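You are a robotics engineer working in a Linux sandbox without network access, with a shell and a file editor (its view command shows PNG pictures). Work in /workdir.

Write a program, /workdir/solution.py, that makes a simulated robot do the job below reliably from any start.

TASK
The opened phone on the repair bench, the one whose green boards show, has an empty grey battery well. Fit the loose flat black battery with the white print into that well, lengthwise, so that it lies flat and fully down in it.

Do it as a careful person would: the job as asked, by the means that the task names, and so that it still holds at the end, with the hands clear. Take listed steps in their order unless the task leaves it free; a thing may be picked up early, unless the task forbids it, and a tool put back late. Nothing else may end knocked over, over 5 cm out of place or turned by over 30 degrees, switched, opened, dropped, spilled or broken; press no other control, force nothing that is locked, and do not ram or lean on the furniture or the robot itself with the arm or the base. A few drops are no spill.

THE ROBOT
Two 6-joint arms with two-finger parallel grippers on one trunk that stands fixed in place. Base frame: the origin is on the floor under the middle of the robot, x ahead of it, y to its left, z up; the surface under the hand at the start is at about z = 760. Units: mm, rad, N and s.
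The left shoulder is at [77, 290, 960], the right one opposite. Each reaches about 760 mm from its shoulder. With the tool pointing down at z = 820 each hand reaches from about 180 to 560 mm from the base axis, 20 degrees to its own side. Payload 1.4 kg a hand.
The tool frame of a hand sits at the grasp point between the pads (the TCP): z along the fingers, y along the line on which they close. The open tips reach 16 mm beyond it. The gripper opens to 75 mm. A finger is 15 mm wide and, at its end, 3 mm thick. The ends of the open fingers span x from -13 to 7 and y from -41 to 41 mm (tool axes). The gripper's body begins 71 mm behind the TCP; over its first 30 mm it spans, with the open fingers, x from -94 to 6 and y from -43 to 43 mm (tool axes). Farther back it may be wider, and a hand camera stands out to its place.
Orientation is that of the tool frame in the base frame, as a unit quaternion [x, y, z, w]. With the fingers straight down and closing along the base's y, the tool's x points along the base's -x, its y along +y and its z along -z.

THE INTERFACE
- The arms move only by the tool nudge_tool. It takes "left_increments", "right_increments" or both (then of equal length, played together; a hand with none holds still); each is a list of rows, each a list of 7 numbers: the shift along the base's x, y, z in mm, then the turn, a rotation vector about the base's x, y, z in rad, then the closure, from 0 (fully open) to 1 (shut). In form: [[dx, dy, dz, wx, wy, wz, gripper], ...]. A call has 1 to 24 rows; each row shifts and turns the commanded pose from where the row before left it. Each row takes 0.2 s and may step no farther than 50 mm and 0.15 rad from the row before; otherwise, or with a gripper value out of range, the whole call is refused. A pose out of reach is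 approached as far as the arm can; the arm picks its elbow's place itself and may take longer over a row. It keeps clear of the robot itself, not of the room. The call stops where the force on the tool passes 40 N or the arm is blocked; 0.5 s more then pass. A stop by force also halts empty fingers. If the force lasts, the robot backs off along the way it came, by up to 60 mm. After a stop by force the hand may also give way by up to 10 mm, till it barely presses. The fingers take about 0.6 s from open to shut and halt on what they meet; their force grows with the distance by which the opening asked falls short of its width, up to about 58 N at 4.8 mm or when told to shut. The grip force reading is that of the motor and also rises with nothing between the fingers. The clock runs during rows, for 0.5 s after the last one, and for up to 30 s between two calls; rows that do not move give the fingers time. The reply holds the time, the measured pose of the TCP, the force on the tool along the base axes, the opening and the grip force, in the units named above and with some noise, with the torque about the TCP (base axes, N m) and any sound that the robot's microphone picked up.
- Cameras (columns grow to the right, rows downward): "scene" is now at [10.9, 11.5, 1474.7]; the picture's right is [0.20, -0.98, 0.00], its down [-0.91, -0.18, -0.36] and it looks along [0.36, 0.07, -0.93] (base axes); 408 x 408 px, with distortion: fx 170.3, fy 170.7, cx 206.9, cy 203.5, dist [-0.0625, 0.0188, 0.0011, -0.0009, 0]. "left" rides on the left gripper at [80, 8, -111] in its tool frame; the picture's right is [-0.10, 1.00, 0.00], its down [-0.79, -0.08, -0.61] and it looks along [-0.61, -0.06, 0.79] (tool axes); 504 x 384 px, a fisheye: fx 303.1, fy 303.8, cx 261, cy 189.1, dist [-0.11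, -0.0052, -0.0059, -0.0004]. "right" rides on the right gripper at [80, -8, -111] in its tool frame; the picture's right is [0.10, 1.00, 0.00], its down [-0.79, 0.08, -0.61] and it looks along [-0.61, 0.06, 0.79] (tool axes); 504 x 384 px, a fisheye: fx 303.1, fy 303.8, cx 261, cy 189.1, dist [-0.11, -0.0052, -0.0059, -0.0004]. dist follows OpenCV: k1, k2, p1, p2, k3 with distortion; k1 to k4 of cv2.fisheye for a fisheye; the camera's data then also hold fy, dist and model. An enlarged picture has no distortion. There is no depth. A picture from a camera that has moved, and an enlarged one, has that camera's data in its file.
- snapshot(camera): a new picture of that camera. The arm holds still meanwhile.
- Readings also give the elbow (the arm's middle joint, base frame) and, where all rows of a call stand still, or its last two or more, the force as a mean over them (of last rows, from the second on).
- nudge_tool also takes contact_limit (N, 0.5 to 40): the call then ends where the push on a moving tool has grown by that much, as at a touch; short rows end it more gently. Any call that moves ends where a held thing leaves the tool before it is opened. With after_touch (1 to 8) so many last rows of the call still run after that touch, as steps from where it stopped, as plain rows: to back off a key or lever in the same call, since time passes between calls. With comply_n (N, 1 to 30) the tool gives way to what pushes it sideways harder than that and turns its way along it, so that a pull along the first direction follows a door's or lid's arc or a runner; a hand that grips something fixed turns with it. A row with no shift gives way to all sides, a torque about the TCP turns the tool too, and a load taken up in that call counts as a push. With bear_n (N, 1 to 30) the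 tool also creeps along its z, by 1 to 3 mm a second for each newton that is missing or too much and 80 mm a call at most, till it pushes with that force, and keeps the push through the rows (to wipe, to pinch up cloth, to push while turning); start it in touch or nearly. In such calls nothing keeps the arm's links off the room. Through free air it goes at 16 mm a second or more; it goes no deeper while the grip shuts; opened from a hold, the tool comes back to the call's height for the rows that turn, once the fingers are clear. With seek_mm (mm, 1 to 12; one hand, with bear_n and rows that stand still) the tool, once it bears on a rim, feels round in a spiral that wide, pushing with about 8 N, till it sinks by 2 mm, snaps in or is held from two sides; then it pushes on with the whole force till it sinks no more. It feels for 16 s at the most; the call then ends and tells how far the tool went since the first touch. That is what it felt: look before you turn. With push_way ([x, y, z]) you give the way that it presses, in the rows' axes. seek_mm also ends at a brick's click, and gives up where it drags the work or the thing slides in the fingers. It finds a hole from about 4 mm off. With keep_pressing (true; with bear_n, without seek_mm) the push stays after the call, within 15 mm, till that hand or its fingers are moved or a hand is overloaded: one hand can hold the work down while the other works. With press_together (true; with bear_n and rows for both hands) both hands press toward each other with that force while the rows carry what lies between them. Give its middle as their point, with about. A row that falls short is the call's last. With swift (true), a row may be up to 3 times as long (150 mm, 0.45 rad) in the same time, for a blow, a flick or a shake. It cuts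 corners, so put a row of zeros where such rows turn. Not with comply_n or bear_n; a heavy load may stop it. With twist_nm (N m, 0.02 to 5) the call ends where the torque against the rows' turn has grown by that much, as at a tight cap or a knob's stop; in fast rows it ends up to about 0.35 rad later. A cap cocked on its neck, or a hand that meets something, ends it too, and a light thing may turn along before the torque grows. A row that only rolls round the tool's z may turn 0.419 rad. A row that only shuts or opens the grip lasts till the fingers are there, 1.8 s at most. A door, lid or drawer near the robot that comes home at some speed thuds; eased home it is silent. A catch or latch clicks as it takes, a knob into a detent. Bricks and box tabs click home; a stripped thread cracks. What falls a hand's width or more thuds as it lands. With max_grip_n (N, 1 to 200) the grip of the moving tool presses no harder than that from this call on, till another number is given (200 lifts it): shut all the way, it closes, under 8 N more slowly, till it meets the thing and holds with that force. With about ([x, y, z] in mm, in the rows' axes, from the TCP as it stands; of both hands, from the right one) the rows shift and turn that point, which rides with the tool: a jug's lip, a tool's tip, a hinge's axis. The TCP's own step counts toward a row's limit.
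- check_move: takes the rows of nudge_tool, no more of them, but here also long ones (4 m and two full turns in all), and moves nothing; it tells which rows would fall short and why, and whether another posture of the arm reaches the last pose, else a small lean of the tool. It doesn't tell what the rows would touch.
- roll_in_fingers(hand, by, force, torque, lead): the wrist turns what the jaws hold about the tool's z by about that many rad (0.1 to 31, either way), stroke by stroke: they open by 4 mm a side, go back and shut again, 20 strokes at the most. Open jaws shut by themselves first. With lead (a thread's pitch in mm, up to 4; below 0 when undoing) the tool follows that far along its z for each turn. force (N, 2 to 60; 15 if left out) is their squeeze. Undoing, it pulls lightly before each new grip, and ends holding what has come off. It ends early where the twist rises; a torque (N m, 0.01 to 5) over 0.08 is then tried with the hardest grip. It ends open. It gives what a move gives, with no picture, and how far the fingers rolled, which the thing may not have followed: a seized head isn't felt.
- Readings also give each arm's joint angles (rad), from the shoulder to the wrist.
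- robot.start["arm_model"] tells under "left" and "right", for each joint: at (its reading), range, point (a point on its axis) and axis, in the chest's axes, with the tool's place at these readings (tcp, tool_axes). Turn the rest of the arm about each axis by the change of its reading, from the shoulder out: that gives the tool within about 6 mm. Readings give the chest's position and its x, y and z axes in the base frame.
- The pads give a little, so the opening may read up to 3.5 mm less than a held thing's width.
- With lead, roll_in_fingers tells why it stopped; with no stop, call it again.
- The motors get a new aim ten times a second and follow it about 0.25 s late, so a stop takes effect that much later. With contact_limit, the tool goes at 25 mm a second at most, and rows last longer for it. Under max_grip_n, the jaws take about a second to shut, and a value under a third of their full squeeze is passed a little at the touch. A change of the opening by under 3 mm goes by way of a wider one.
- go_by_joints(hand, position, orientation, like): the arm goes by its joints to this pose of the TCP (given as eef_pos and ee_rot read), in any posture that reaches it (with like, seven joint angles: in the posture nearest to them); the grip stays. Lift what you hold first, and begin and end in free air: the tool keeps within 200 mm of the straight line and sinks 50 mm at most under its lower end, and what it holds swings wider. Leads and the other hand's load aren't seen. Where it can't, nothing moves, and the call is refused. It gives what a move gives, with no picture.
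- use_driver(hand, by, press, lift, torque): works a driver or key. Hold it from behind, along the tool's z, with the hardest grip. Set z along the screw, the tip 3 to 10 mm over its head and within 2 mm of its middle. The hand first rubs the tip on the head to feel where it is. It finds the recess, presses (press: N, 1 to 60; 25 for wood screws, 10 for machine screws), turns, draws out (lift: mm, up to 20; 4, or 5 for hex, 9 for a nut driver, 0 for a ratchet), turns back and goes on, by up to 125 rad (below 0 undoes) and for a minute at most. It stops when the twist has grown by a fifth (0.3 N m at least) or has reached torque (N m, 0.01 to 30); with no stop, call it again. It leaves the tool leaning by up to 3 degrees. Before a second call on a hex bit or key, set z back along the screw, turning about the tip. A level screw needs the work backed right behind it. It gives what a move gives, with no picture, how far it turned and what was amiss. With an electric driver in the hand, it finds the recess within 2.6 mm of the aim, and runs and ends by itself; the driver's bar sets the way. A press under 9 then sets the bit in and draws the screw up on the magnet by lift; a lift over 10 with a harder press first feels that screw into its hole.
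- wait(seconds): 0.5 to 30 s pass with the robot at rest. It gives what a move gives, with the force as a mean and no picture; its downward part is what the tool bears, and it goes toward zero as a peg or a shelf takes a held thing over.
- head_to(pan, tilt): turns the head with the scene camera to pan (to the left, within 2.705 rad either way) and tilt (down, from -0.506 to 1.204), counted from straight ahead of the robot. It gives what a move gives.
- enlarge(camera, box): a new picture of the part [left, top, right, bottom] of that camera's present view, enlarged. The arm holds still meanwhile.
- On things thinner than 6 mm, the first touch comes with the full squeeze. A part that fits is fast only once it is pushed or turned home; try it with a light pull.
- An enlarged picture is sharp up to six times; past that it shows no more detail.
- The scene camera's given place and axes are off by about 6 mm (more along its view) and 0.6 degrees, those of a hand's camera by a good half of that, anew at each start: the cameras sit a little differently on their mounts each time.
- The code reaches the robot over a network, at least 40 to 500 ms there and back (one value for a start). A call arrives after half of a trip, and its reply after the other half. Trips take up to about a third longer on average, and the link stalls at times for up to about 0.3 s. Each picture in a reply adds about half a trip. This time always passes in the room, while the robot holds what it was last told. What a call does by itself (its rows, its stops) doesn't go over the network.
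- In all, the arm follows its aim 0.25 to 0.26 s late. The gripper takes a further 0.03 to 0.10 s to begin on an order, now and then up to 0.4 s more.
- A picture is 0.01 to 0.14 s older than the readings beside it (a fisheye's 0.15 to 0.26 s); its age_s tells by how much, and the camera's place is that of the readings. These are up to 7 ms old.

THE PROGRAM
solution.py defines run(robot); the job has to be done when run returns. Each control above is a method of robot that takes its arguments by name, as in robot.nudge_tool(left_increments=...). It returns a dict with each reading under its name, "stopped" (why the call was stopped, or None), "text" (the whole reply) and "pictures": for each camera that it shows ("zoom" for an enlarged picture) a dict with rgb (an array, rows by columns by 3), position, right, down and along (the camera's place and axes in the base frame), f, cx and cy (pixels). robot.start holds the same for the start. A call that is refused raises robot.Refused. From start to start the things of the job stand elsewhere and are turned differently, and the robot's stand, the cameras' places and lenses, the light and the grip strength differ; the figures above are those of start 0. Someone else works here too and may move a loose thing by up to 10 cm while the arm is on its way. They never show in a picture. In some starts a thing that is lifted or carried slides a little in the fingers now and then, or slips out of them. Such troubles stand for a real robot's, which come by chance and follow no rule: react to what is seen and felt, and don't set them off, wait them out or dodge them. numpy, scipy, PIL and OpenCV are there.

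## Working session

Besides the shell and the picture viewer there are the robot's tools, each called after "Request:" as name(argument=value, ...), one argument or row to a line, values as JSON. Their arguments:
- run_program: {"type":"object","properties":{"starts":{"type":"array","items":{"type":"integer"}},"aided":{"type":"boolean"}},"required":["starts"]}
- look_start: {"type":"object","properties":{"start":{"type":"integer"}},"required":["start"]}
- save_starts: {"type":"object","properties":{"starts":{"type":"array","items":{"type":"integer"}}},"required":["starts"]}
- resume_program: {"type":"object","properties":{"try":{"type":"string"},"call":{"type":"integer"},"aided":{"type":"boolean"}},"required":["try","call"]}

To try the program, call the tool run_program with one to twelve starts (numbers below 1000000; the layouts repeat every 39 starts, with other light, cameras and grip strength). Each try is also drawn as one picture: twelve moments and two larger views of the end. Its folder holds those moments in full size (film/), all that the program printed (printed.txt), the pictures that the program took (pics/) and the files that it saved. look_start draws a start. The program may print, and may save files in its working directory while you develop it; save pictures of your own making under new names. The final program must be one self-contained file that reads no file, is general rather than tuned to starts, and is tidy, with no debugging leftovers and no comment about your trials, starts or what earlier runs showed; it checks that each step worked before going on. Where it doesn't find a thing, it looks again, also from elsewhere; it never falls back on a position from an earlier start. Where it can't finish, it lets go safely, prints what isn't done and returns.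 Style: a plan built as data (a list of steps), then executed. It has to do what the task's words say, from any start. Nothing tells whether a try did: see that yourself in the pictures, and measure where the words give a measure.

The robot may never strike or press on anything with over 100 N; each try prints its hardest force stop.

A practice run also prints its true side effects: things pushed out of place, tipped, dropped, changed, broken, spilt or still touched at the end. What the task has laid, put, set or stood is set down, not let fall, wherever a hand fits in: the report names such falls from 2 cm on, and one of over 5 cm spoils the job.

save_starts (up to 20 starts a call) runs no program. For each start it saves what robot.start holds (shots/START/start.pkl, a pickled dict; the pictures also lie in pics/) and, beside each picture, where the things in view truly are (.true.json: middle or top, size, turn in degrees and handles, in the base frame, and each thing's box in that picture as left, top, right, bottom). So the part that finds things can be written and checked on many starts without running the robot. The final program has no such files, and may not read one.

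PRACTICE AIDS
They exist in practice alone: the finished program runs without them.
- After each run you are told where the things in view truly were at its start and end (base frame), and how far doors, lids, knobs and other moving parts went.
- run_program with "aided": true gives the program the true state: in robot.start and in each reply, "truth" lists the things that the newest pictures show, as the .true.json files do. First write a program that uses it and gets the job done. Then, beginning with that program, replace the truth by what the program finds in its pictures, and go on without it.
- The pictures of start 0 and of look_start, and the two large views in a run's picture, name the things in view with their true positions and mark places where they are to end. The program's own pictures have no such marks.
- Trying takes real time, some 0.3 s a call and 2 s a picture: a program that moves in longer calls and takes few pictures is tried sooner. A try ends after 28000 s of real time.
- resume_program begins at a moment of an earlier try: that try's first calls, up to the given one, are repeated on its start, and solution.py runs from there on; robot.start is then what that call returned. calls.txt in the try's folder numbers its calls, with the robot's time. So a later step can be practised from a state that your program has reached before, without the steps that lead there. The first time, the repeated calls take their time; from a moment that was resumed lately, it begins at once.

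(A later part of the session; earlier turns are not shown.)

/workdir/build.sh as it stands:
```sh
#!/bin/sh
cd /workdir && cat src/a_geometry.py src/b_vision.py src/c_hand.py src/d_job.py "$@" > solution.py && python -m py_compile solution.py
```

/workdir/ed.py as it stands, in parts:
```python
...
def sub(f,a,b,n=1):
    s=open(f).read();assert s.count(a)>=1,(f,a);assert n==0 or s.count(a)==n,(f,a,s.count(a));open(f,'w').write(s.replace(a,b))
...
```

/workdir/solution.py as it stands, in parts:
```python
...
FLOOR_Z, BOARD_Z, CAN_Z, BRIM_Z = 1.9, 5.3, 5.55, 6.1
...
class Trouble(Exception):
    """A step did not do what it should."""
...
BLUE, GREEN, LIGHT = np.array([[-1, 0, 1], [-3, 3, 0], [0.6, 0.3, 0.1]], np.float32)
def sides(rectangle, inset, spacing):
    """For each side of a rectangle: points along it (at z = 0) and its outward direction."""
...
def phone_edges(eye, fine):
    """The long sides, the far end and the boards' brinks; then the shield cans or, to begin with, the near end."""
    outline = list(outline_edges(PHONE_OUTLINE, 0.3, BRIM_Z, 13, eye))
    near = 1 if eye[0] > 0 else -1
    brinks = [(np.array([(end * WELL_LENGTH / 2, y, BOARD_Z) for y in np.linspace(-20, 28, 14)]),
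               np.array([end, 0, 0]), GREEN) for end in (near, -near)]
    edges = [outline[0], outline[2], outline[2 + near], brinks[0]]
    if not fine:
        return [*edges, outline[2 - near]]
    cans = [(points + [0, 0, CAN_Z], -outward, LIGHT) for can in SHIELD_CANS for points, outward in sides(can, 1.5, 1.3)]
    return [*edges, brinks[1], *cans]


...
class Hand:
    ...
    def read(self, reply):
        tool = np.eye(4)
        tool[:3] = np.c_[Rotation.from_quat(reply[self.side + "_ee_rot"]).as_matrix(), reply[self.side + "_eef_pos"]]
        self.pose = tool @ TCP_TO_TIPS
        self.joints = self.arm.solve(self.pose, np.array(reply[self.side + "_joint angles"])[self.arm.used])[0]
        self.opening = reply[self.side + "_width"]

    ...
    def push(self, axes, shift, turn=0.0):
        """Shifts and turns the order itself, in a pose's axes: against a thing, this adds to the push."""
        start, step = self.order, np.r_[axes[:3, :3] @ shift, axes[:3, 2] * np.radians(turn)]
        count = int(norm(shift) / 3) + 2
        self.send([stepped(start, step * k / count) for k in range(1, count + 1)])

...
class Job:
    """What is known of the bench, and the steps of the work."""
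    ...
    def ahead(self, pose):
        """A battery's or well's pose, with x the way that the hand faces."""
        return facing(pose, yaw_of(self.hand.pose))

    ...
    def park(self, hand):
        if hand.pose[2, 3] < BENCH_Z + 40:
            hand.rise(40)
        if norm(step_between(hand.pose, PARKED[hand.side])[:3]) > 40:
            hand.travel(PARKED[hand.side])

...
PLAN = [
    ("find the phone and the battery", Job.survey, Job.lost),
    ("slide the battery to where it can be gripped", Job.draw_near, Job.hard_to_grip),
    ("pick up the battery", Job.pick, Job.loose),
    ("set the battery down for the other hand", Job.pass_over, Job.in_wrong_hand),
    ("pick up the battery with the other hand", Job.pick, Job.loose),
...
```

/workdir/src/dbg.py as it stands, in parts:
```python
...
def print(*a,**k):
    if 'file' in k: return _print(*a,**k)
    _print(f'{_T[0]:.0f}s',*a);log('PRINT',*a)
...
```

```bash
cd /workdir && cat src/d_job.py
```

```text
# ---------------------------------------------------------------- the job

PARKED = {"left": frame(260, 380, 980), "right": frame(260, -380, 980)}
TOP_Z = BENCH_Z + THICK
# Where to look for the things: the middle of an area of the bench, and its radius.
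AREAS = [(450, 0, 300), (450, -200, 200), (450, 200, 200), (400, 0, 200), (600, -50, 200)]
PHONE_SCORE, BATTERY_SCORE, CLEAR_SCORE, PRINT_SCORE = 0.95, 0.75, 0.95, 0.45

GRIP_N = 30
LEANS = (10, 20, 30, 36)        # of the fingers, for more reach (degrees)
CARRY_HEIGHT = 33.0
TIPPED = 11.0                   # the battery's slope as its far end goes in (degrees)
FAR_END = frame(LENGTH / 2, 0, -THICK)
PRESS_OPENING = 40.0


class Job:
    """What is known of the bench, and the steps of the work."""

    def __init__(self, robot):
        self.robot = robot
        self.hands = [Hand(robot, side) for side in PARKED]
        self.hand = self.hands[-1]
        self.phone = self.battery = self.print = self.free = None
        self.hold = None            # the battery's pose in the hand, while it is gripped
        self.picked_at = None
        self.hemmed_in = False      # something beside the battery keeps the fingers up
        self.tried = Counter()      # how often each hand and lean was used for a grasp
        self.margin = 16.0          # of reach, in mm, that a planned pose must leave

    # ------------------------------------------------------------ seeing

    def overviews(self):
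        """Views of the bench, from the head and then from the hands, each with the area it covers."""
        for x, y, radius in AREAS:
            plane = frame(x, y, TOP_Z)
            self.robot.head_to(pan=float(np.arctan2(y, x)), tilt=1.05)
            whole = View(self.robot.snapshot(camera="scene")["pictures"]["scene"])
            box = whole.box_round(around(plane, 0.85 * radius, 1.1 * radius))
            yield View(self.robot.enlarge(camera="scene", box=box)["pictures"]["zoom"]), plane, radius
        for hand, y in zip(self.hands, (100, -100)):
            self.use(hand)
            hand.travel(frame(400, y, 930))
            plane = frame(480, y, TOP_Z)
            yield hand.look(), plane, 220

    def battery_guesses(self, view, plane, radius, enough):
        """Rough poses of the battery, by its shape and by its print; the likeliest first."""
        score, shaped = search_zones(view, BATTERY_ZONES, plane, radius)
        if score > CLEAR_SCORE:
            yield shaped
        if self.print:
            match, printed = self.print.search(view, plane, radius)
            if match > PRINT_SCORE:
                yield printed
        if enough < score <= CLEAR_SCORE:
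            yield shaped

    def find_battery(self):
        """Searches round the battery's last place with the hand's camera, and measures it."""
        for guess in self.battery_guesses(self.hand.look(), level(self.battery, TOP_Z + 2), 130, 0.4):
            self.battery = self.battery_near(guess)
            if self.battery is not None:
                return
        self.battery = None
        raise Trouble("the battery is not where it was")

    def battery_near(self, guess):
        """The pose of the battery as it lies, or None. A clear view of it also teaches its print."""
        view = self.hand.look(around(guess, 66, 54))
        pose, shares, _ = fit_edges(view, battery_edges, guess)
        if shares.min() > (0.85 if self.print else 0.4) and lean_of(pose) < 15 and self.fingers_on(pose)[2] > 16:
            self.print = Print(view, pose)
            return pose
        return self.print and self.print.find(view, guess)

    def see_battery(self):
        pose = self.battery_near(self.battery)
        if pose is None:
            raise Trouble("the battery does not show where it was")
        self.battery = pose

    def in_front(self):
        """The solids that may hide parts of the phone."""
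        battery = [apply(self.battery, corners(*grown(BATTERY_OUTLINE, 1), z)) for z in (0.5, -THICK)]
        return [np.concatenate(battery), *self.hand.fingers()]

    def find_phone(self):
        """Searches round the phone's last place with the hand's camera."""
        plane = level(self.phone, BENCH_Z + 8)
        self.see_at_fingers()
        view = self.hand.look().without(self.in_front())
        for radius, turn in ((35, 18), (130, 42), (130, 180)):
            rough = search_zones(view, PHONE_ZONES, plane, radius, turn)[1]
            self.phone = fit_phone(self.look_at_phone(rough).without(self.in_front()), raised(rough, -5))
            if self.phone is not None:
                return
        raise Trouble("the phone is not where it was")

    def look_at_phone(self, pose):
        return self.hand.look(apply(pose, corners(*grown(PHONE_OUTLINE, 16))))

    def see_both(self):
        """Measures the phone and the battery over it in one view."""
        view = self.look_at_phone(self.phone)
        self.follow_battery(view)
        pose = fit_phone(view.without(self.in_front()), self.phone)
        if pose is None:
            return self.find_phone()
        self.phone = pose

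    def follow_battery(self, view):
        pose = self.print.find(view, self.battery_now())
        if pose is None:
            raise Trouble("the battery's print does not show")
        self.battery = pose
        if self.holding():
            self.hold = inv(self.hand.pose) @ pose
            along, across = self.fingers_on(pose)[:2]
            if not self.jaws_full() or abs(along) > 25 or abs(across) > 4 or self.tips_height() > -0.3:
                raise Trouble("the battery is not well in the grip")

    def see_at_fingers(self):
        self.follow_battery(self.hand.look(around(self.battery_now(), 66, 56)))

    # ------------------------------------------------------------ where things stand

    def battery_now(self):
        return self.hand.pose @ self.hold if self.holding() else self.battery

    def ahead(self, pose):
        """A battery's or well's pose, with x the way that the hand faces."""
        return facing(pose, yaw_of(self.hand.pose))

    def fingers_on(self, battery):
        return numbers(inv(self.ahead(battery)) @ self.hand.pose)

    def tips_height(self):
        """Of the fingertips' lowest corners over the battery's face."""
        return apply(inv(self.battery) @ self.hand.pose, [(TIP_CORNER_X, 0, 0), (-TIP_CORNER_X, 0, 0)])[:, 2].min()

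    def lean(self):
        return -self.fingers_on(self.battery)[4]

    def in_well(self, part=np.eye(4)):
        """The pose of the battery, or of a part of it, in the well."""
        well = self.ahead(self.phone)
        return numbers(inv(well) @ facing(self.battery, yaw_of(well)) @ part)

    def hand_for(self, battery):
        """The hand's pose that puts the held battery at a pose."""
        return battery @ inv(facing(self.hold, 0))

    def always(self):
        return True

    def lost(self):
        return self.phone is None or self.battery is None

    def holding(self):
        return self.hold is not None

    def jaws_full(self):
        return WIDTH - 5 < self.hand.opening < WIDTH + 2

    def loose(self):
        x, y, _, yaw = self.in_well()[:4]
        return not self.holding() and not (abs(x) < 50 and abs(y) < 20 and abs(yaw) < 20)

    def hard_to_grip(self):
        return self.loose() and (self.hemmed_in or self.best_grasp(self.battery) is None)

    def hand_away(self):
        return apart(self.hand.pose, self.phone) > 70

    def in_wrong_hand(self):
        return self.holding() and self.best_end(self.hand, self.lean())[0] < self.margin

    def seated(self):
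        x, y = self.in_well()[:2]
        heights = apply(inv(self.phone), around(self.battery, LENGTH / 2, WIDTH / 2))[:, 2]
        return abs(x) < 2.5 and abs(y) < 3.8 and heights.max() < FLOOR_Z + THICK + 1.2

    # ------------------------------------------------------------ reach

    def best_end(self, hand, lean):
        """The reach that a hand has left at the well, and the yaw at which it has the most."""
        wells = [level(self.phone, BENCH_Z) @ frame(yaw=yaw) for yaw in (0, 180)]
        return max((min(hand.arm.room(well @ frame(z=12, pitch=TIPPED - lean)),
                        hand.arm.room(well @ frame(z=CARRY_HEIGHT, pitch=-lean))), yaw_of(well)) for well in wells)

    @staticmethod
    def room_at(hand, battery, lean):
        return min(hand.arm.room(level(battery, BENCH_Z + z) @ frame(pitch=-lean)) for z in (0, CARRY_HEIGHT))

    def best_grasp(self, battery):
        """A hand, yaw and lean that reach the battery, and if possible the well too; or None."""
        choices = []
        for hand in self.hands:
            for lean in LEANS:
                room, yaw = max((self.room_at(hand, battery @ frame(yaw=turn), lean), yaw_of(battery) + turn)
                                for turn in (0, 180))
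                if room >= self.margin:
                    direct = self.best_end(hand, lean)[0] >= self.margin + 4
                    merit = 50 * direct + min(room, self.margin + 20) - 0.8 * lean - 6 * self.tried[hand.side, lean]
                    choices.append((merit, hand, yaw, lean))
        return max(choices, key=lambda choice: choice[0])[1:] if choices else None

    def require_reach(self, pose):
        if self.hand.arm.room(pose) < 3:
            self.margin += 8
            raise Trouble("the hand does not reach")

    def free_places(self):
        """Places on the bench with space for the battery and the fingers, each with its clearance."""
        places = np.array([(x, y, TOP_Z) for x in range(240, 620, 12) for y in range(-300, 300, 12)])
        beyond = np.abs(apply(inv(self.phone), places)[:, :2] - [np.mean(PHONE_OUTLINE[:2]), 0])
        beyond -= [np.ptp(PHONE_OUTLINE[:2]) / 2, PHONE_OUTLINE[3]]
        clear = np.minimum(self.free.at(places), norm(np.maximum(beyond, 0), axis=1))
        return places[clear > 45], clear[clear > 45]

    # ------------------------------------------------------------ moves shared by the steps

    def park(self, hand):
        if hand.pose[2, 3] < BENCH_Z + 40:
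            hand.rise(40)
        if norm(step_between(hand.pose, PARKED[hand.side])[:3]) > 40:
            hand.travel(PARKED[hand.side])

    def use(self, hand):
        for other in self.hands:
            if other is not hand:
                self.park(other)
        self.hand = hand

    def press_fingers(self, on):
        """Sets the half-open fingertips on the battery, at a pose given in its own frame."""
        self.hand.set_jaws(PRESS_OPENING, rows=3)
        for height in (12, 6):
            self.hand.move(self.ahead(self.battery) @ frame(z=height) @ on, stride=6)
            self.see_at_fingers()
        self.hand.move(self.ahead(self.battery) @ frame(z=-2) @ on, stride=4, free=False)
        for _ in range(5):
            self.see_at_fingers()
            touching = self.tips_height() < 2.2
            self.hand.push(self.battery, [0, 0, -3])
            if touching:
                return
        raise Trouble("the fingertips do not get down on the battery")

    def set_down(self, place):
        """Lowers the held battery at a pose till it bears, and lets go."""
        self.hand.travel(self.hand_for(raised(place, CARRY_HEIGHT)))
        self.hand.move(self.hand_for(raised(place, 8)), stride=6)
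        for _ in range(8):
            before = self.hand.pose[2, 3]
            self.hand.push(place, [0, 0, -5])
            if before - self.hand.pose[2, 3] < 1.5 and self.hand.pose[2, 3] < place[2, 3] + 11:
                break
        self.let_go()

    def let_go(self):
        self.battery, self.hold = self.hand.pose @ self.hold, None
        self.hand.set_jaws(WIDTH + 6, rows=3)
        self.hand.rise(14)
        self.hand.set_jaws(FULL_OPENING)

    # ------------------------------------------------------------ the steps

    def survey(self):
        for hand in self.hands:
            self.park(hand)
        for view, plane, radius in self.overviews():
            if self.phone is None:
                score, pose = search_zones(view, PHONE_ZONES, raised(plane, 2), radius)
                self.phone = level(pose, BENCH_Z) if score > PHONE_SCORE else None
            if self.battery is None:
                self.battery = next(self.battery_guesses(view, plane, radius, BATTERY_SCORE), None)
            if not self.lost():
                self.free = FreeBench(view, plane, self.battery)
                return
        raise Trouble("the phone is not to be seen" if self.phone is None else "the battery is not to be seen")

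    def draw_near(self):
        """Slides the battery over the bench, under the fingertips, to where it can be gripped."""
        def reach_pose(hand, lean):
            return frame(*self.battery[:3, 3], hand.arm.bearing(self.battery), -lean)

        hand = max(self.hands, key=lambda hand: hand.arm.room(reach_pose(hand, LEANS[-1])))
        lean = next((lean for lean in LEANS[1:] if hand.arm.room(reach_pose(hand, lean)) > 35), 42)
        self.use(hand)
        hand.hover(reach_pose(hand, 0) @ frame(x=-50, z=45, pitch=-lean))
        self.find_battery()
        start = self.battery[:3, 3]
        places, clear = self.free_places()
        tightest = np.min([self.free.at(start + share * (places - start)) for share in (0.3, 0.5, 0.7)], 0)
        costs = norm(places - start, axis=1) + 4 * np.maximum(60 - np.minimum(clear, tightest), 0)
        goals = (frame(*place, yaw_of(self.battery)) for place in places[np.argsort(costs)])
        goal = next((goal for goal in goals if max(self.room_at(hand, goal @ frame(yaw=turn), 20)
                                                   for turn in (0, 180)) > self.margin + 15), None)
        if goal is None:
            raise Trouble("there is no free place within reach")
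        self.require_reach(reach_pose(hand, lean))
        self.press_fingers(frame(yaw=wrapped(hand.arm.bearing(self.battery) - yaw_of(self.ahead(self.battery))),
                                 pitch=-lean))
        for _ in range(14):
            way = np.r_[goal[:2, 3] - self.battery[:2, 3], 0]
            if norm(way) < 8 or norm(self.fingers_on(self.battery)[:2]) > 14:
                break
            before = hand.pose
            hand.push(np.eye(4), way * min(1, 15 / norm(way)))
            self.battery = hand.pose @ inv(before) @ self.battery
            self.see_at_fingers()
        hand.rise(40)
        hand.set_jaws(FULL_OPENING)
        self.hemmed_in = False
        if self.hard_to_grip():
            raise Trouble("the battery has not come near enough")

    def pick(self):
        grasp = self.best_grasp(self.battery)
        if grasp is None:
            raise Trouble("no hand reaches the battery")
        hand, yaw, lean = grasp
        self.tried[hand.side, lean] += 1

        def over(height, back=0.0):
            return facing(self.battery, yaw) @ frame(x=-back, z=height - THICK, pitch=-lean)

        self.use(hand)
        expected = self.battery = level(self.battery, TOP_Z)
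        hand.hover(over(55, back=lean))
        self.find_battery()
        if apart(expected, self.battery) > 35 or abs(self.fingers_on(self.battery)[3]) > 25:
            raise Trouble("the battery has moved")
        self.require_reach(over(0))
        for height in (25, 9):
            for _ in range(4):
                hand.move(over(height), stride=8)
                self.see_battery()
                along, across = self.fingers_on(self.battery)[:2]
                if abs(along) < 6 and abs(across) < (6 if height > 10 else 2.5):
                    break
            else:
                raise Trouble("the fingers do not line up with the battery")
        hand.move(over(-3), stride=5, free=False)
        for _ in range(4):
            self.see_at_fingers()
            height = self.tips_height()
            if height < -2.1:
                break
            hand.push(self.battery, [0, 0, -2.5])
        if height > -0.8:
            self.hemmed_in = abs(self.fingers_on(self.battery)[1]) < 5
            raise Trouble("the fingers do not get down beside the battery")
        hand.set_jaws(0, rows=8, max_grip_n=GRIP_N)
        self.hold, self.picked_at = inv(hand.pose) @ self.battery, self.ahead(self.battery)
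        self.see_at_fingers()
        hand.rise(CARRY_HEIGHT - 3)
        self.see_at_fingers()

    def pass_over(self):
        """Sets the battery down where the other hand can take it."""
        other = next(hand for hand in self.hands if hand is not self.hand)
        if self.best_end(other, LEANS[1])[0] < self.margin:
            raise Trouble("neither hand reaches the well")
        lean = self.lean()
        places, clear = self.free_places()
        costs = norm(places - self.battery[:3, 3], axis=1) + 10 * np.maximum(72 - clear, 0)
        for place in places[np.argsort(costs)]:
            pose = frame(*place, np.mean([hand.arm.bearing(frame(*place)) for hand in self.hands]))
            if min(self.room_at(self.hand, pose, lean), self.room_at(other, pose, LEANS[0])) > self.margin + 20:
                return self.set_down(pose)
        raise Trouble("there is no free place that both hands reach")

    def carry(self):
        yaw = self.best_end(self.hand, self.lean())[1]
        for _ in range(3):
            expected = facing(level(self.phone, TOP_Z + CARRY_HEIGHT), yaw)
            self.hand.travel(self.hand_for(expected @ frame(x=-12)))
            self.find_phone()
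            if apart(expected, self.phone) < 30:
                return self.require_reach(self.end_at(0, FLOOR_Z))
        raise Trouble("the phone does not stay in place")

    def end_at(self, gap, height, aside=0.0):
        """The hand's pose with the tipped battery's far end so far from the well's end wall, and so high."""
        end = self.ahead(self.phone) @ frame(WELL_LENGTH / 2 - gap, aside, height, pitch=TIPPED)
        return self.hand_for(end @ inv(FAR_END))

    def see_far_end(self):
        """The far end's gap to the end wall, its offset from the well's middle line, its height and its turn."""
        self.see_both()
        x, y, z, yaw = self.in_well(FAR_END)[:4]
        return WELL_LENGTH / 2 - x, y, z, yaw

    def lower_end(self):
        self.hand.move(self.end_at(7, 19), stride=8)
        self.see_both()
        drift = 0.0
        for _ in range(5):
            for _ in range(4):
                self.hand.move(self.end_at(7, 11), stride=5)
                gap, aside, _, yaw = self.see_far_end()
                if 3 < gap < 11 and abs(aside) < 1.5 and abs(yaw) < 1.5:
                    break
            self.hand.move(self.end_at(7, 1, -drift), stride=4, free=False)
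            for _ in range(4):
                gap, aside, height, _ = self.see_far_end()
                if height < FLOOR_Z + 1.6:
                    return
                if gap < 0.5 or abs(aside) > 2.3:
                    break
                self.hand.push(self.ahead(self.phone), [0, -aside, -2])
            drift = np.clip(drift + 0.6 * aside, -4, 4)
        raise Trouble("the battery's end does not go down into the well")

    def slide_home(self):
        gaps = [np.inf, np.inf]
        for _ in range(12):
            gap, aside, height, _ = self.see_far_end()
            if gap < -2 or abs(aside) > 5:
                raise Trouble("the battery's end has left the well")
            if height < FLOOR_Z + 2 and (gap < 1.2 or gap < 2.2 and gaps[-2] - gap < 0.4):
                return
            gaps.append(gap)
            sink = 1.5 if height > FLOOR_Z + 1 else 0
            self.hand.push(self.ahead(self.phone), [np.clip(gap + 1.5, 0, 4), -0.5 * aside, -sink])
        raise Trouble("the battery does not slide up to the end wall")

    def return_to_well(self):
        (_, yaw), hand = max(((self.best_end(hand, LEANS[1]), hand) for hand in self.hands), key=lambda pair: pair[0])
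        self.use(hand)
        hand.hover(facing(level(self.phone, BENCH_Z + 50), yaw) @ frame(pitch=-LEANS[0]))
        self.find_battery()
        self.find_phone()

    def seat(self):
        """If the battery rests on an edge of the well, eases it over under the fingertips."""
        for _ in range(3):
            self.see_both()
            if self.seated():
                return
            if self.loose():
                raise Trouble("the battery lies beside the well")
            self.press_fingers(frame(pitch=-LEANS[0]))
            for _ in range(12):
                self.see_both()
                if self.seated() or norm(self.fingers_on(self.battery)[:2]) > 9:
                    break
                x, y, _, yaw = self.in_well()[:4]
                way = -np.array([x, y, 0])
                self.hand.push(self.ahead(self.phone), way * np.clip(norm(way), 2, 5) / (norm(way) + 1e-9), -np.clip(yaw, -3, 3))
            self.hand.rise(16)
            self.hand.set_jaws(FULL_OPENING)
        self.see_both()
        if not self.seated():
            raise Trouble("the battery does not go down flat")

    def withdraw(self):
        self.hand.rise(25)
        self.see_both()
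        if not self.seated():
            raise Trouble("the battery has come up again")
        self.park(self.hand)

    def recover(self):
        """Lets go safely, rises, and looks where the battery is now."""
        hand = self.hand
        if self.holding() and self.jaws_full():
            hand.rise(max(0, TOP_Z + CARRY_HEIGHT - hand.pose[2, 3]))
            self.set_down(self.picked_at)
        elif self.holding():
            self.battery, self.hold = level(hand.pose @ self.hold, TOP_Z), None
        hand.set_jaws(FULL_OPENING, rows=3)
        if hand.pose[2, 3] < BENCH_Z + 55:
            hand.rise(BENCH_Z + 55 - hand.pose[2, 3])
        if self.battery is not None and apart(hand.pose, self.battery) < 150:
            self.find_battery()


# What is done, how, and when it is needed.
PLAN = [
    ("find the phone and the battery", Job.survey, Job.lost),
    ("slide the battery to where it can be gripped", Job.draw_near, Job.hard_to_grip),
    ("pick up the battery", Job.pick, Job.loose),
    ("set the battery down for the other hand", Job.pass_over, Job.in_wrong_hand),
    ("pick up the battery with the other hand", Job.pick, Job.loose),
    ("carry the battery over the well", Job.carry, Job.holding),
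    ("lower the battery's far end into the well", Job.lower_end, Job.holding),
    ("slide the battery up to the end wall", Job.slide_home, Job.holding),
    ("let the battery down", Job.let_go, Job.holding),
    ("bring a hand over the well", Job.return_to_well, Job.hand_away),
    ("get the battery flat and fully down", Job.seat, Job.always),
    ("take the hand away", Job.withdraw, Job.always),
]
ROUNDS = 20


def attempt(robot, task, action):
    """Runs an action; if it fails, says why and gives False."""
    try:
        action()
        return True
    except (Trouble, robot.Refused, ValueError, cv2.error) as trouble:
        print(f"Could not {task}: {trouble}.")
        return False


def run(robot):
    job = Job(robot)
    for _ in range(ROUNDS):
        for task, action, needed in PLAN:
            if not attempt(robot, task, lambda: needed(job) and action(job)):
                break
        else:
            print("Done: the battery lies flat in the well.")
            return
        any(attempt(robot, "let go and look again", job.recover) for _ in range(3))
    attempt(robot, "take the hand away", lambda: job.park(job.hand))
    print(f"Not done: could not {task}.")
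```

```bash
cd /workdir && awk 'length>120{print FILENAME":"FNR": "length}' solution.py; python -m pyflakes solution.py 2>&1 | head; cat ed.py; cat src/dbg.py; grep -n "^[A-Z_, ]* = " solution.py | sed 's/ =.*//' | cut -d: -f2 | tr ',' '\n' | tr -d ' ' | while read n; do c=$(grep -c "\b$n\b" solution.py); [ $c -lt 2 ] && echo unused $n; done; grep -n "def " solution.py | sed 's/.*def \([a-z_A-Z]*\).*/\1/' | while read n; do c=$(grep -c "\b$n\b" solution.py); [ $c -lt 2 ] && echo unused $n; done
```

```text
solution.py:314: 121
solution.py:1140: 129
python3.13: No module named pyflakes
A,B,C,D,G='src/a_geometry.py','src/b_vision.py','src/c_hand.py','src/d_job.py','src/dbg.py'
def sub(f,a,b,n=1):
    s=open(f).read();assert s.count(a)>=1,(f,a);assert n==0 or s.count(a)==n,(f,a,s.count(a));open(f,'w').write(s.replace(a,b))
def between(f,a,b,new):
    s=open(f).read();i=s.index(a);j=s.index(b,i+1);open(f,'w').write(s[:i]+new+s[j:])


import functools,time
np.set_printoptions(precision=1,suppress=True,linewidth=220)
_LOG=open('log.txt','w');_T=[0.0];_N=[0];_S=[0]
def log(*a):
    print(f'{_T[0]:6.1f}',*a,file=_LOG,flush=True)
_print=print
def print(*a,**k):
    if 'file' in k: return _print(*a,**k)
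    _print(f'{_T[0]:.0f}s',*a);log('PRINT',*a)
_read=Hand.read
def _r(self,reply):
    _T[0]=reply['time_s']
    extra=[l for l in reply['text'].split('\n') if not l.startswith(('left_','right_','time_s','chest','head pan','left joints','right joints','stops so far'))]
    if extra and _T[0]>0 or reply.get('stopped'): log('   !!',reply.get('stopped'),[e[:200] for e in extra])
    _read(self,reply);self.force=np.array(reply[self.side+'_wrist_force'])
Hand.read=_r
def _wrap(cls,name,after=None,before=None):
    f=getattr(cls,name)
    @functools.wraps(f)
    def g(*a,**k):
        if before: before(*a,**k)
        r=f(*a,**k)
        if after: after(r,*a,**k)
        return r
    setattr(cls,name,g);return g
_fe=fit_edges
def fit_edges(view,model,*a,**k):
    r=_fe(view,model,*a,**k);_N.append(r[1]);_S.append(r[2]);return r
_sz=search_zones
def search_zones(view,zones,plane,radius,*a):
    r=_sz(view,zones,plane,radius,*a);log('  search','phone' if zones is PHONE_ZONES else 'battery',radius,round(r[0],2),numbers(r[1])[[0,1,3]]);return r
_wrap(Print,'search',lambda r,s,v,p,radius:log('  printsearch',radius,round(r[0],2),numbers(r[1])[[0,1,3]]))
_wrap(Job,'battery_near',lambda r,j,g:log('  B',*((None,) if r is None else (numbers(r),'tips',j.fingers_on(r))),_N[-1]))
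_wrap(Job,'see_at_fingers',lambda r,j:log('  b',numbers(j.battery),'tips',j.fingers_on(j.battery),'open',j.hand.opening,'F',j.hand.force))
_fp=fit_phone
def fit_phone(view,guess):
    n=len(_S);r=_fp(view,guess);s=np.array(_S[n:])
    if r is None or len(s)>1:
        log('  phonefit',r is not None,[round(float(x),2) for x in s],_N[n+int(np.argmax(s))])
        np.savez_compressed(f'fit_{_T[0]:05.0f}_{n}.npz',rgb=view.rgb.astype(np.float16),camera=view.camera,focal=view.focal,centre=view.centre,guess=guess)
    return r
def _both(r,j):
    W=j.ahead(j.phone)[:3,:3].T
    log('  P',numbers(j.phone)[:4],'E',j.in_well(FAR_END),'B',j.in_well()[:3],'tips',j.fingers_on(j.battery)[[0,1,2,4]],'F',W@j.hand.force,'lead',W@(j.hand.order-j.hand.pose)[:3,3],round(_S[-1],2))
_wrap(Job,'see_both',_both)
_wrap(Job,'best_grasp',lambda r,j,b:log('  grasp',r and (r[0].side,round(r[1]),r[2],round(j.room_at(r[0],facing(b,r[1]),r[2])),round(j.best_end(r[0],r[2])[0]))))
_wrap(Hand,'calibrate',lambda r,h:not h.calibrated and log('  uncalibrated',list(h.tip_rays)))
_wrap(Hand,'push',None,lambda h,ax,s,t=0:log('    push',np.array(s,float),round(t,1)))
def _step(t,a):
    def g(j):
        log('STEP',t);return a(j)
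    return g
PLAN=[(t,_step(t,a),n) for t,a,n in PLAN]
_wrap(Job,'recover',None,lambda j:log('RECOVER'))
_look=Hand.look
def _lk(self,points=None):
    t=_T[0];b=self.pose;v=_look(self,points);d=norm(step_between(b,self.pose)[:3])
    if d>1.0: log('  drift',round(d,1),'waited',round(_T[0]-t,1),self.joints.round(2).tolist())
    return v
Hand.look=_lk
unused run
```

```bash
cd /workdir && python - <<'E'
from ed import *
s=open(D).read()
i=s.index('ROUNDS = 20')
s=s[:i]+'''RECOVERY = [("let go and look again", Job.recover, Job.always)]
RETREAT = [("take the hand away", Job.retreat, Job.always)]
ROUNDS = 20


def execute(job, steps):
    """Runs the steps that are needed, up to the first that fails. Gives that one's task, or None."""
    for task, action, needed in steps:
        try:
            if needed(job):
                action(job)
        except (Trouble, job.robot.Refused, ValueError, cv2.error) as trouble:
            print(f"Could not {task}: {trouble}.")
            return task
    return None


def run(robot):
    job = Job(robot)
    for _ in range(ROUNDS):
        undone = execute(job, PLAN)
        if undone is None:
            print("Done: the battery lies flat in the well.")
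            return
        for _ in range(3):
            if execute(job, RECOVERY) is None:
                break
    execute(job, RETREAT)
    print(f"Not done: the battery is not fitted; could not {undone}.")
'''
open(D,'w').write(s)
sub(D,'''            raise Trouble("the battery has come up again")
        self.park(self.hand)
''','''            raise Trouble("the battery has come up again")
        self.retreat()

    def retreat(self):
        self.park(self.hand)
''')
sub(D,'''                way = -np.array([x, y, 0])
                self.hand.push(self.ahead(self.phone), way * np.clip(norm(way), 2, 5) / (norm(way) + 1e-9), -np.clip(yaw, -3, 3))
''','''                off = np.array([x, y, 0])
                shift = -off * np.clip(norm(off), 2, 5) / (norm(off) + 1e-9)
                self.hand.push(self.ahead(self.phone), shift, -np.clip(yaw, -3, 3))
''')
sub(B,'''    cans = [(points + [0, 0, CAN_Z], -outward, LIGHT) for can in SHIELD_CANS for points, outward in sides(can, 1.5, 1.3)]
''','''    cans = [(points + [0, 0, CAN_Z], -outward, LIGHT)
            for can in SHIELD_CANS for points, outward in sides(can, 1.5, 1.3)]
''')
E
./build.sh && awk 'length>120{print FILENAME":"FNR": "length}' solution.py; tail -50 solution.py; ls runs
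```

```text
        if hand.pose[2, 3] < BENCH_Z + 55:
            hand.rise(BENCH_Z + 55 - hand.pose[2, 3])
        if self.battery is not None and apart(hand.pose, self.battery) < 150:
            self.find_battery()


# What is done, how, and when it is needed.
PLAN = [
    ("find the phone and the battery", Job.survey, Job.lost),
    ("slide the battery to where it can be gripped", Job.draw_near, Job.hard_to_grip),
    ("pick up the battery", Job.pick, Job.loose),
    ("set the battery down for the other hand", Job.pass_over, Job.in_wrong_hand),
    ("pick up the battery with the other hand", Job.pick, Job.loose),
    ("carry the battery over the well", Job.carry, Job.holding),
    ("lower the battery's far end into the well", Job.lower_end, Job.holding),
    ("slide the battery up to the end wall", Job.slide_home, Job.holding),
    ("let the battery down", Job.let_go, Job.holding),
    ("bring a hand over the well", Job.return_to_well, Job.hand_away),
    ("get the battery flat and fully down", Job.seat, Job.always),
    ("take the hand away", Job.withdraw, Job.always),
]
RECOVERY = [("let go and look again", Job.recover, Job.always)]
RETREAT = [("take the hand away", Job.retreat, Job.always)]
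ROUNDS = 20


def execute(job, steps):
    """Runs the steps that are needed, up to the first that fails. Gives that one's task, or None."""
    for task, action, needed in steps:
        try:
            if needed(job):
                action(job)
        except (Trouble, job.robot.Refused, ValueError, cv2.error) as trouble:
            print(f"Could not {task}: {trouble}.")
            return task
    return None


def run(robot):
    job = Job(robot)
    for _ in range(ROUNDS):
        undone = execute(job, PLAN)
        if undone is None:
            print("Done: the battery lies flat in the well.")
            return
        for _ in range(3):
            if execute(job, RECOVERY) is None:
                break
    execute(job, RETREAT)
    print(f"Not done: the battery is not fitted; could not {undone}.")
003_start0
004_start0
005_start0
006_start2
007_start9
008_start3
009_start3
010_start3
011_start24
011_start3
011_start36
012_start13
012_start28
012_start5
012_start8
013_start13
013_start24
013_start3
013_start5
014_start12
014_start3
014_start36
014_start5
015_start5
016_start1
016_start10
016_start18
016_start25
016_start28
016_start34
016_start4
016_start5
017_start14
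017_start16
017_start21
017_start6
017_start7
017_start9
018_start16
019_start11
019_start17
019_start20
019_start22
019_start23
019_start26
020_start30
020_start31
020_start33
020_start36
020_start37
```

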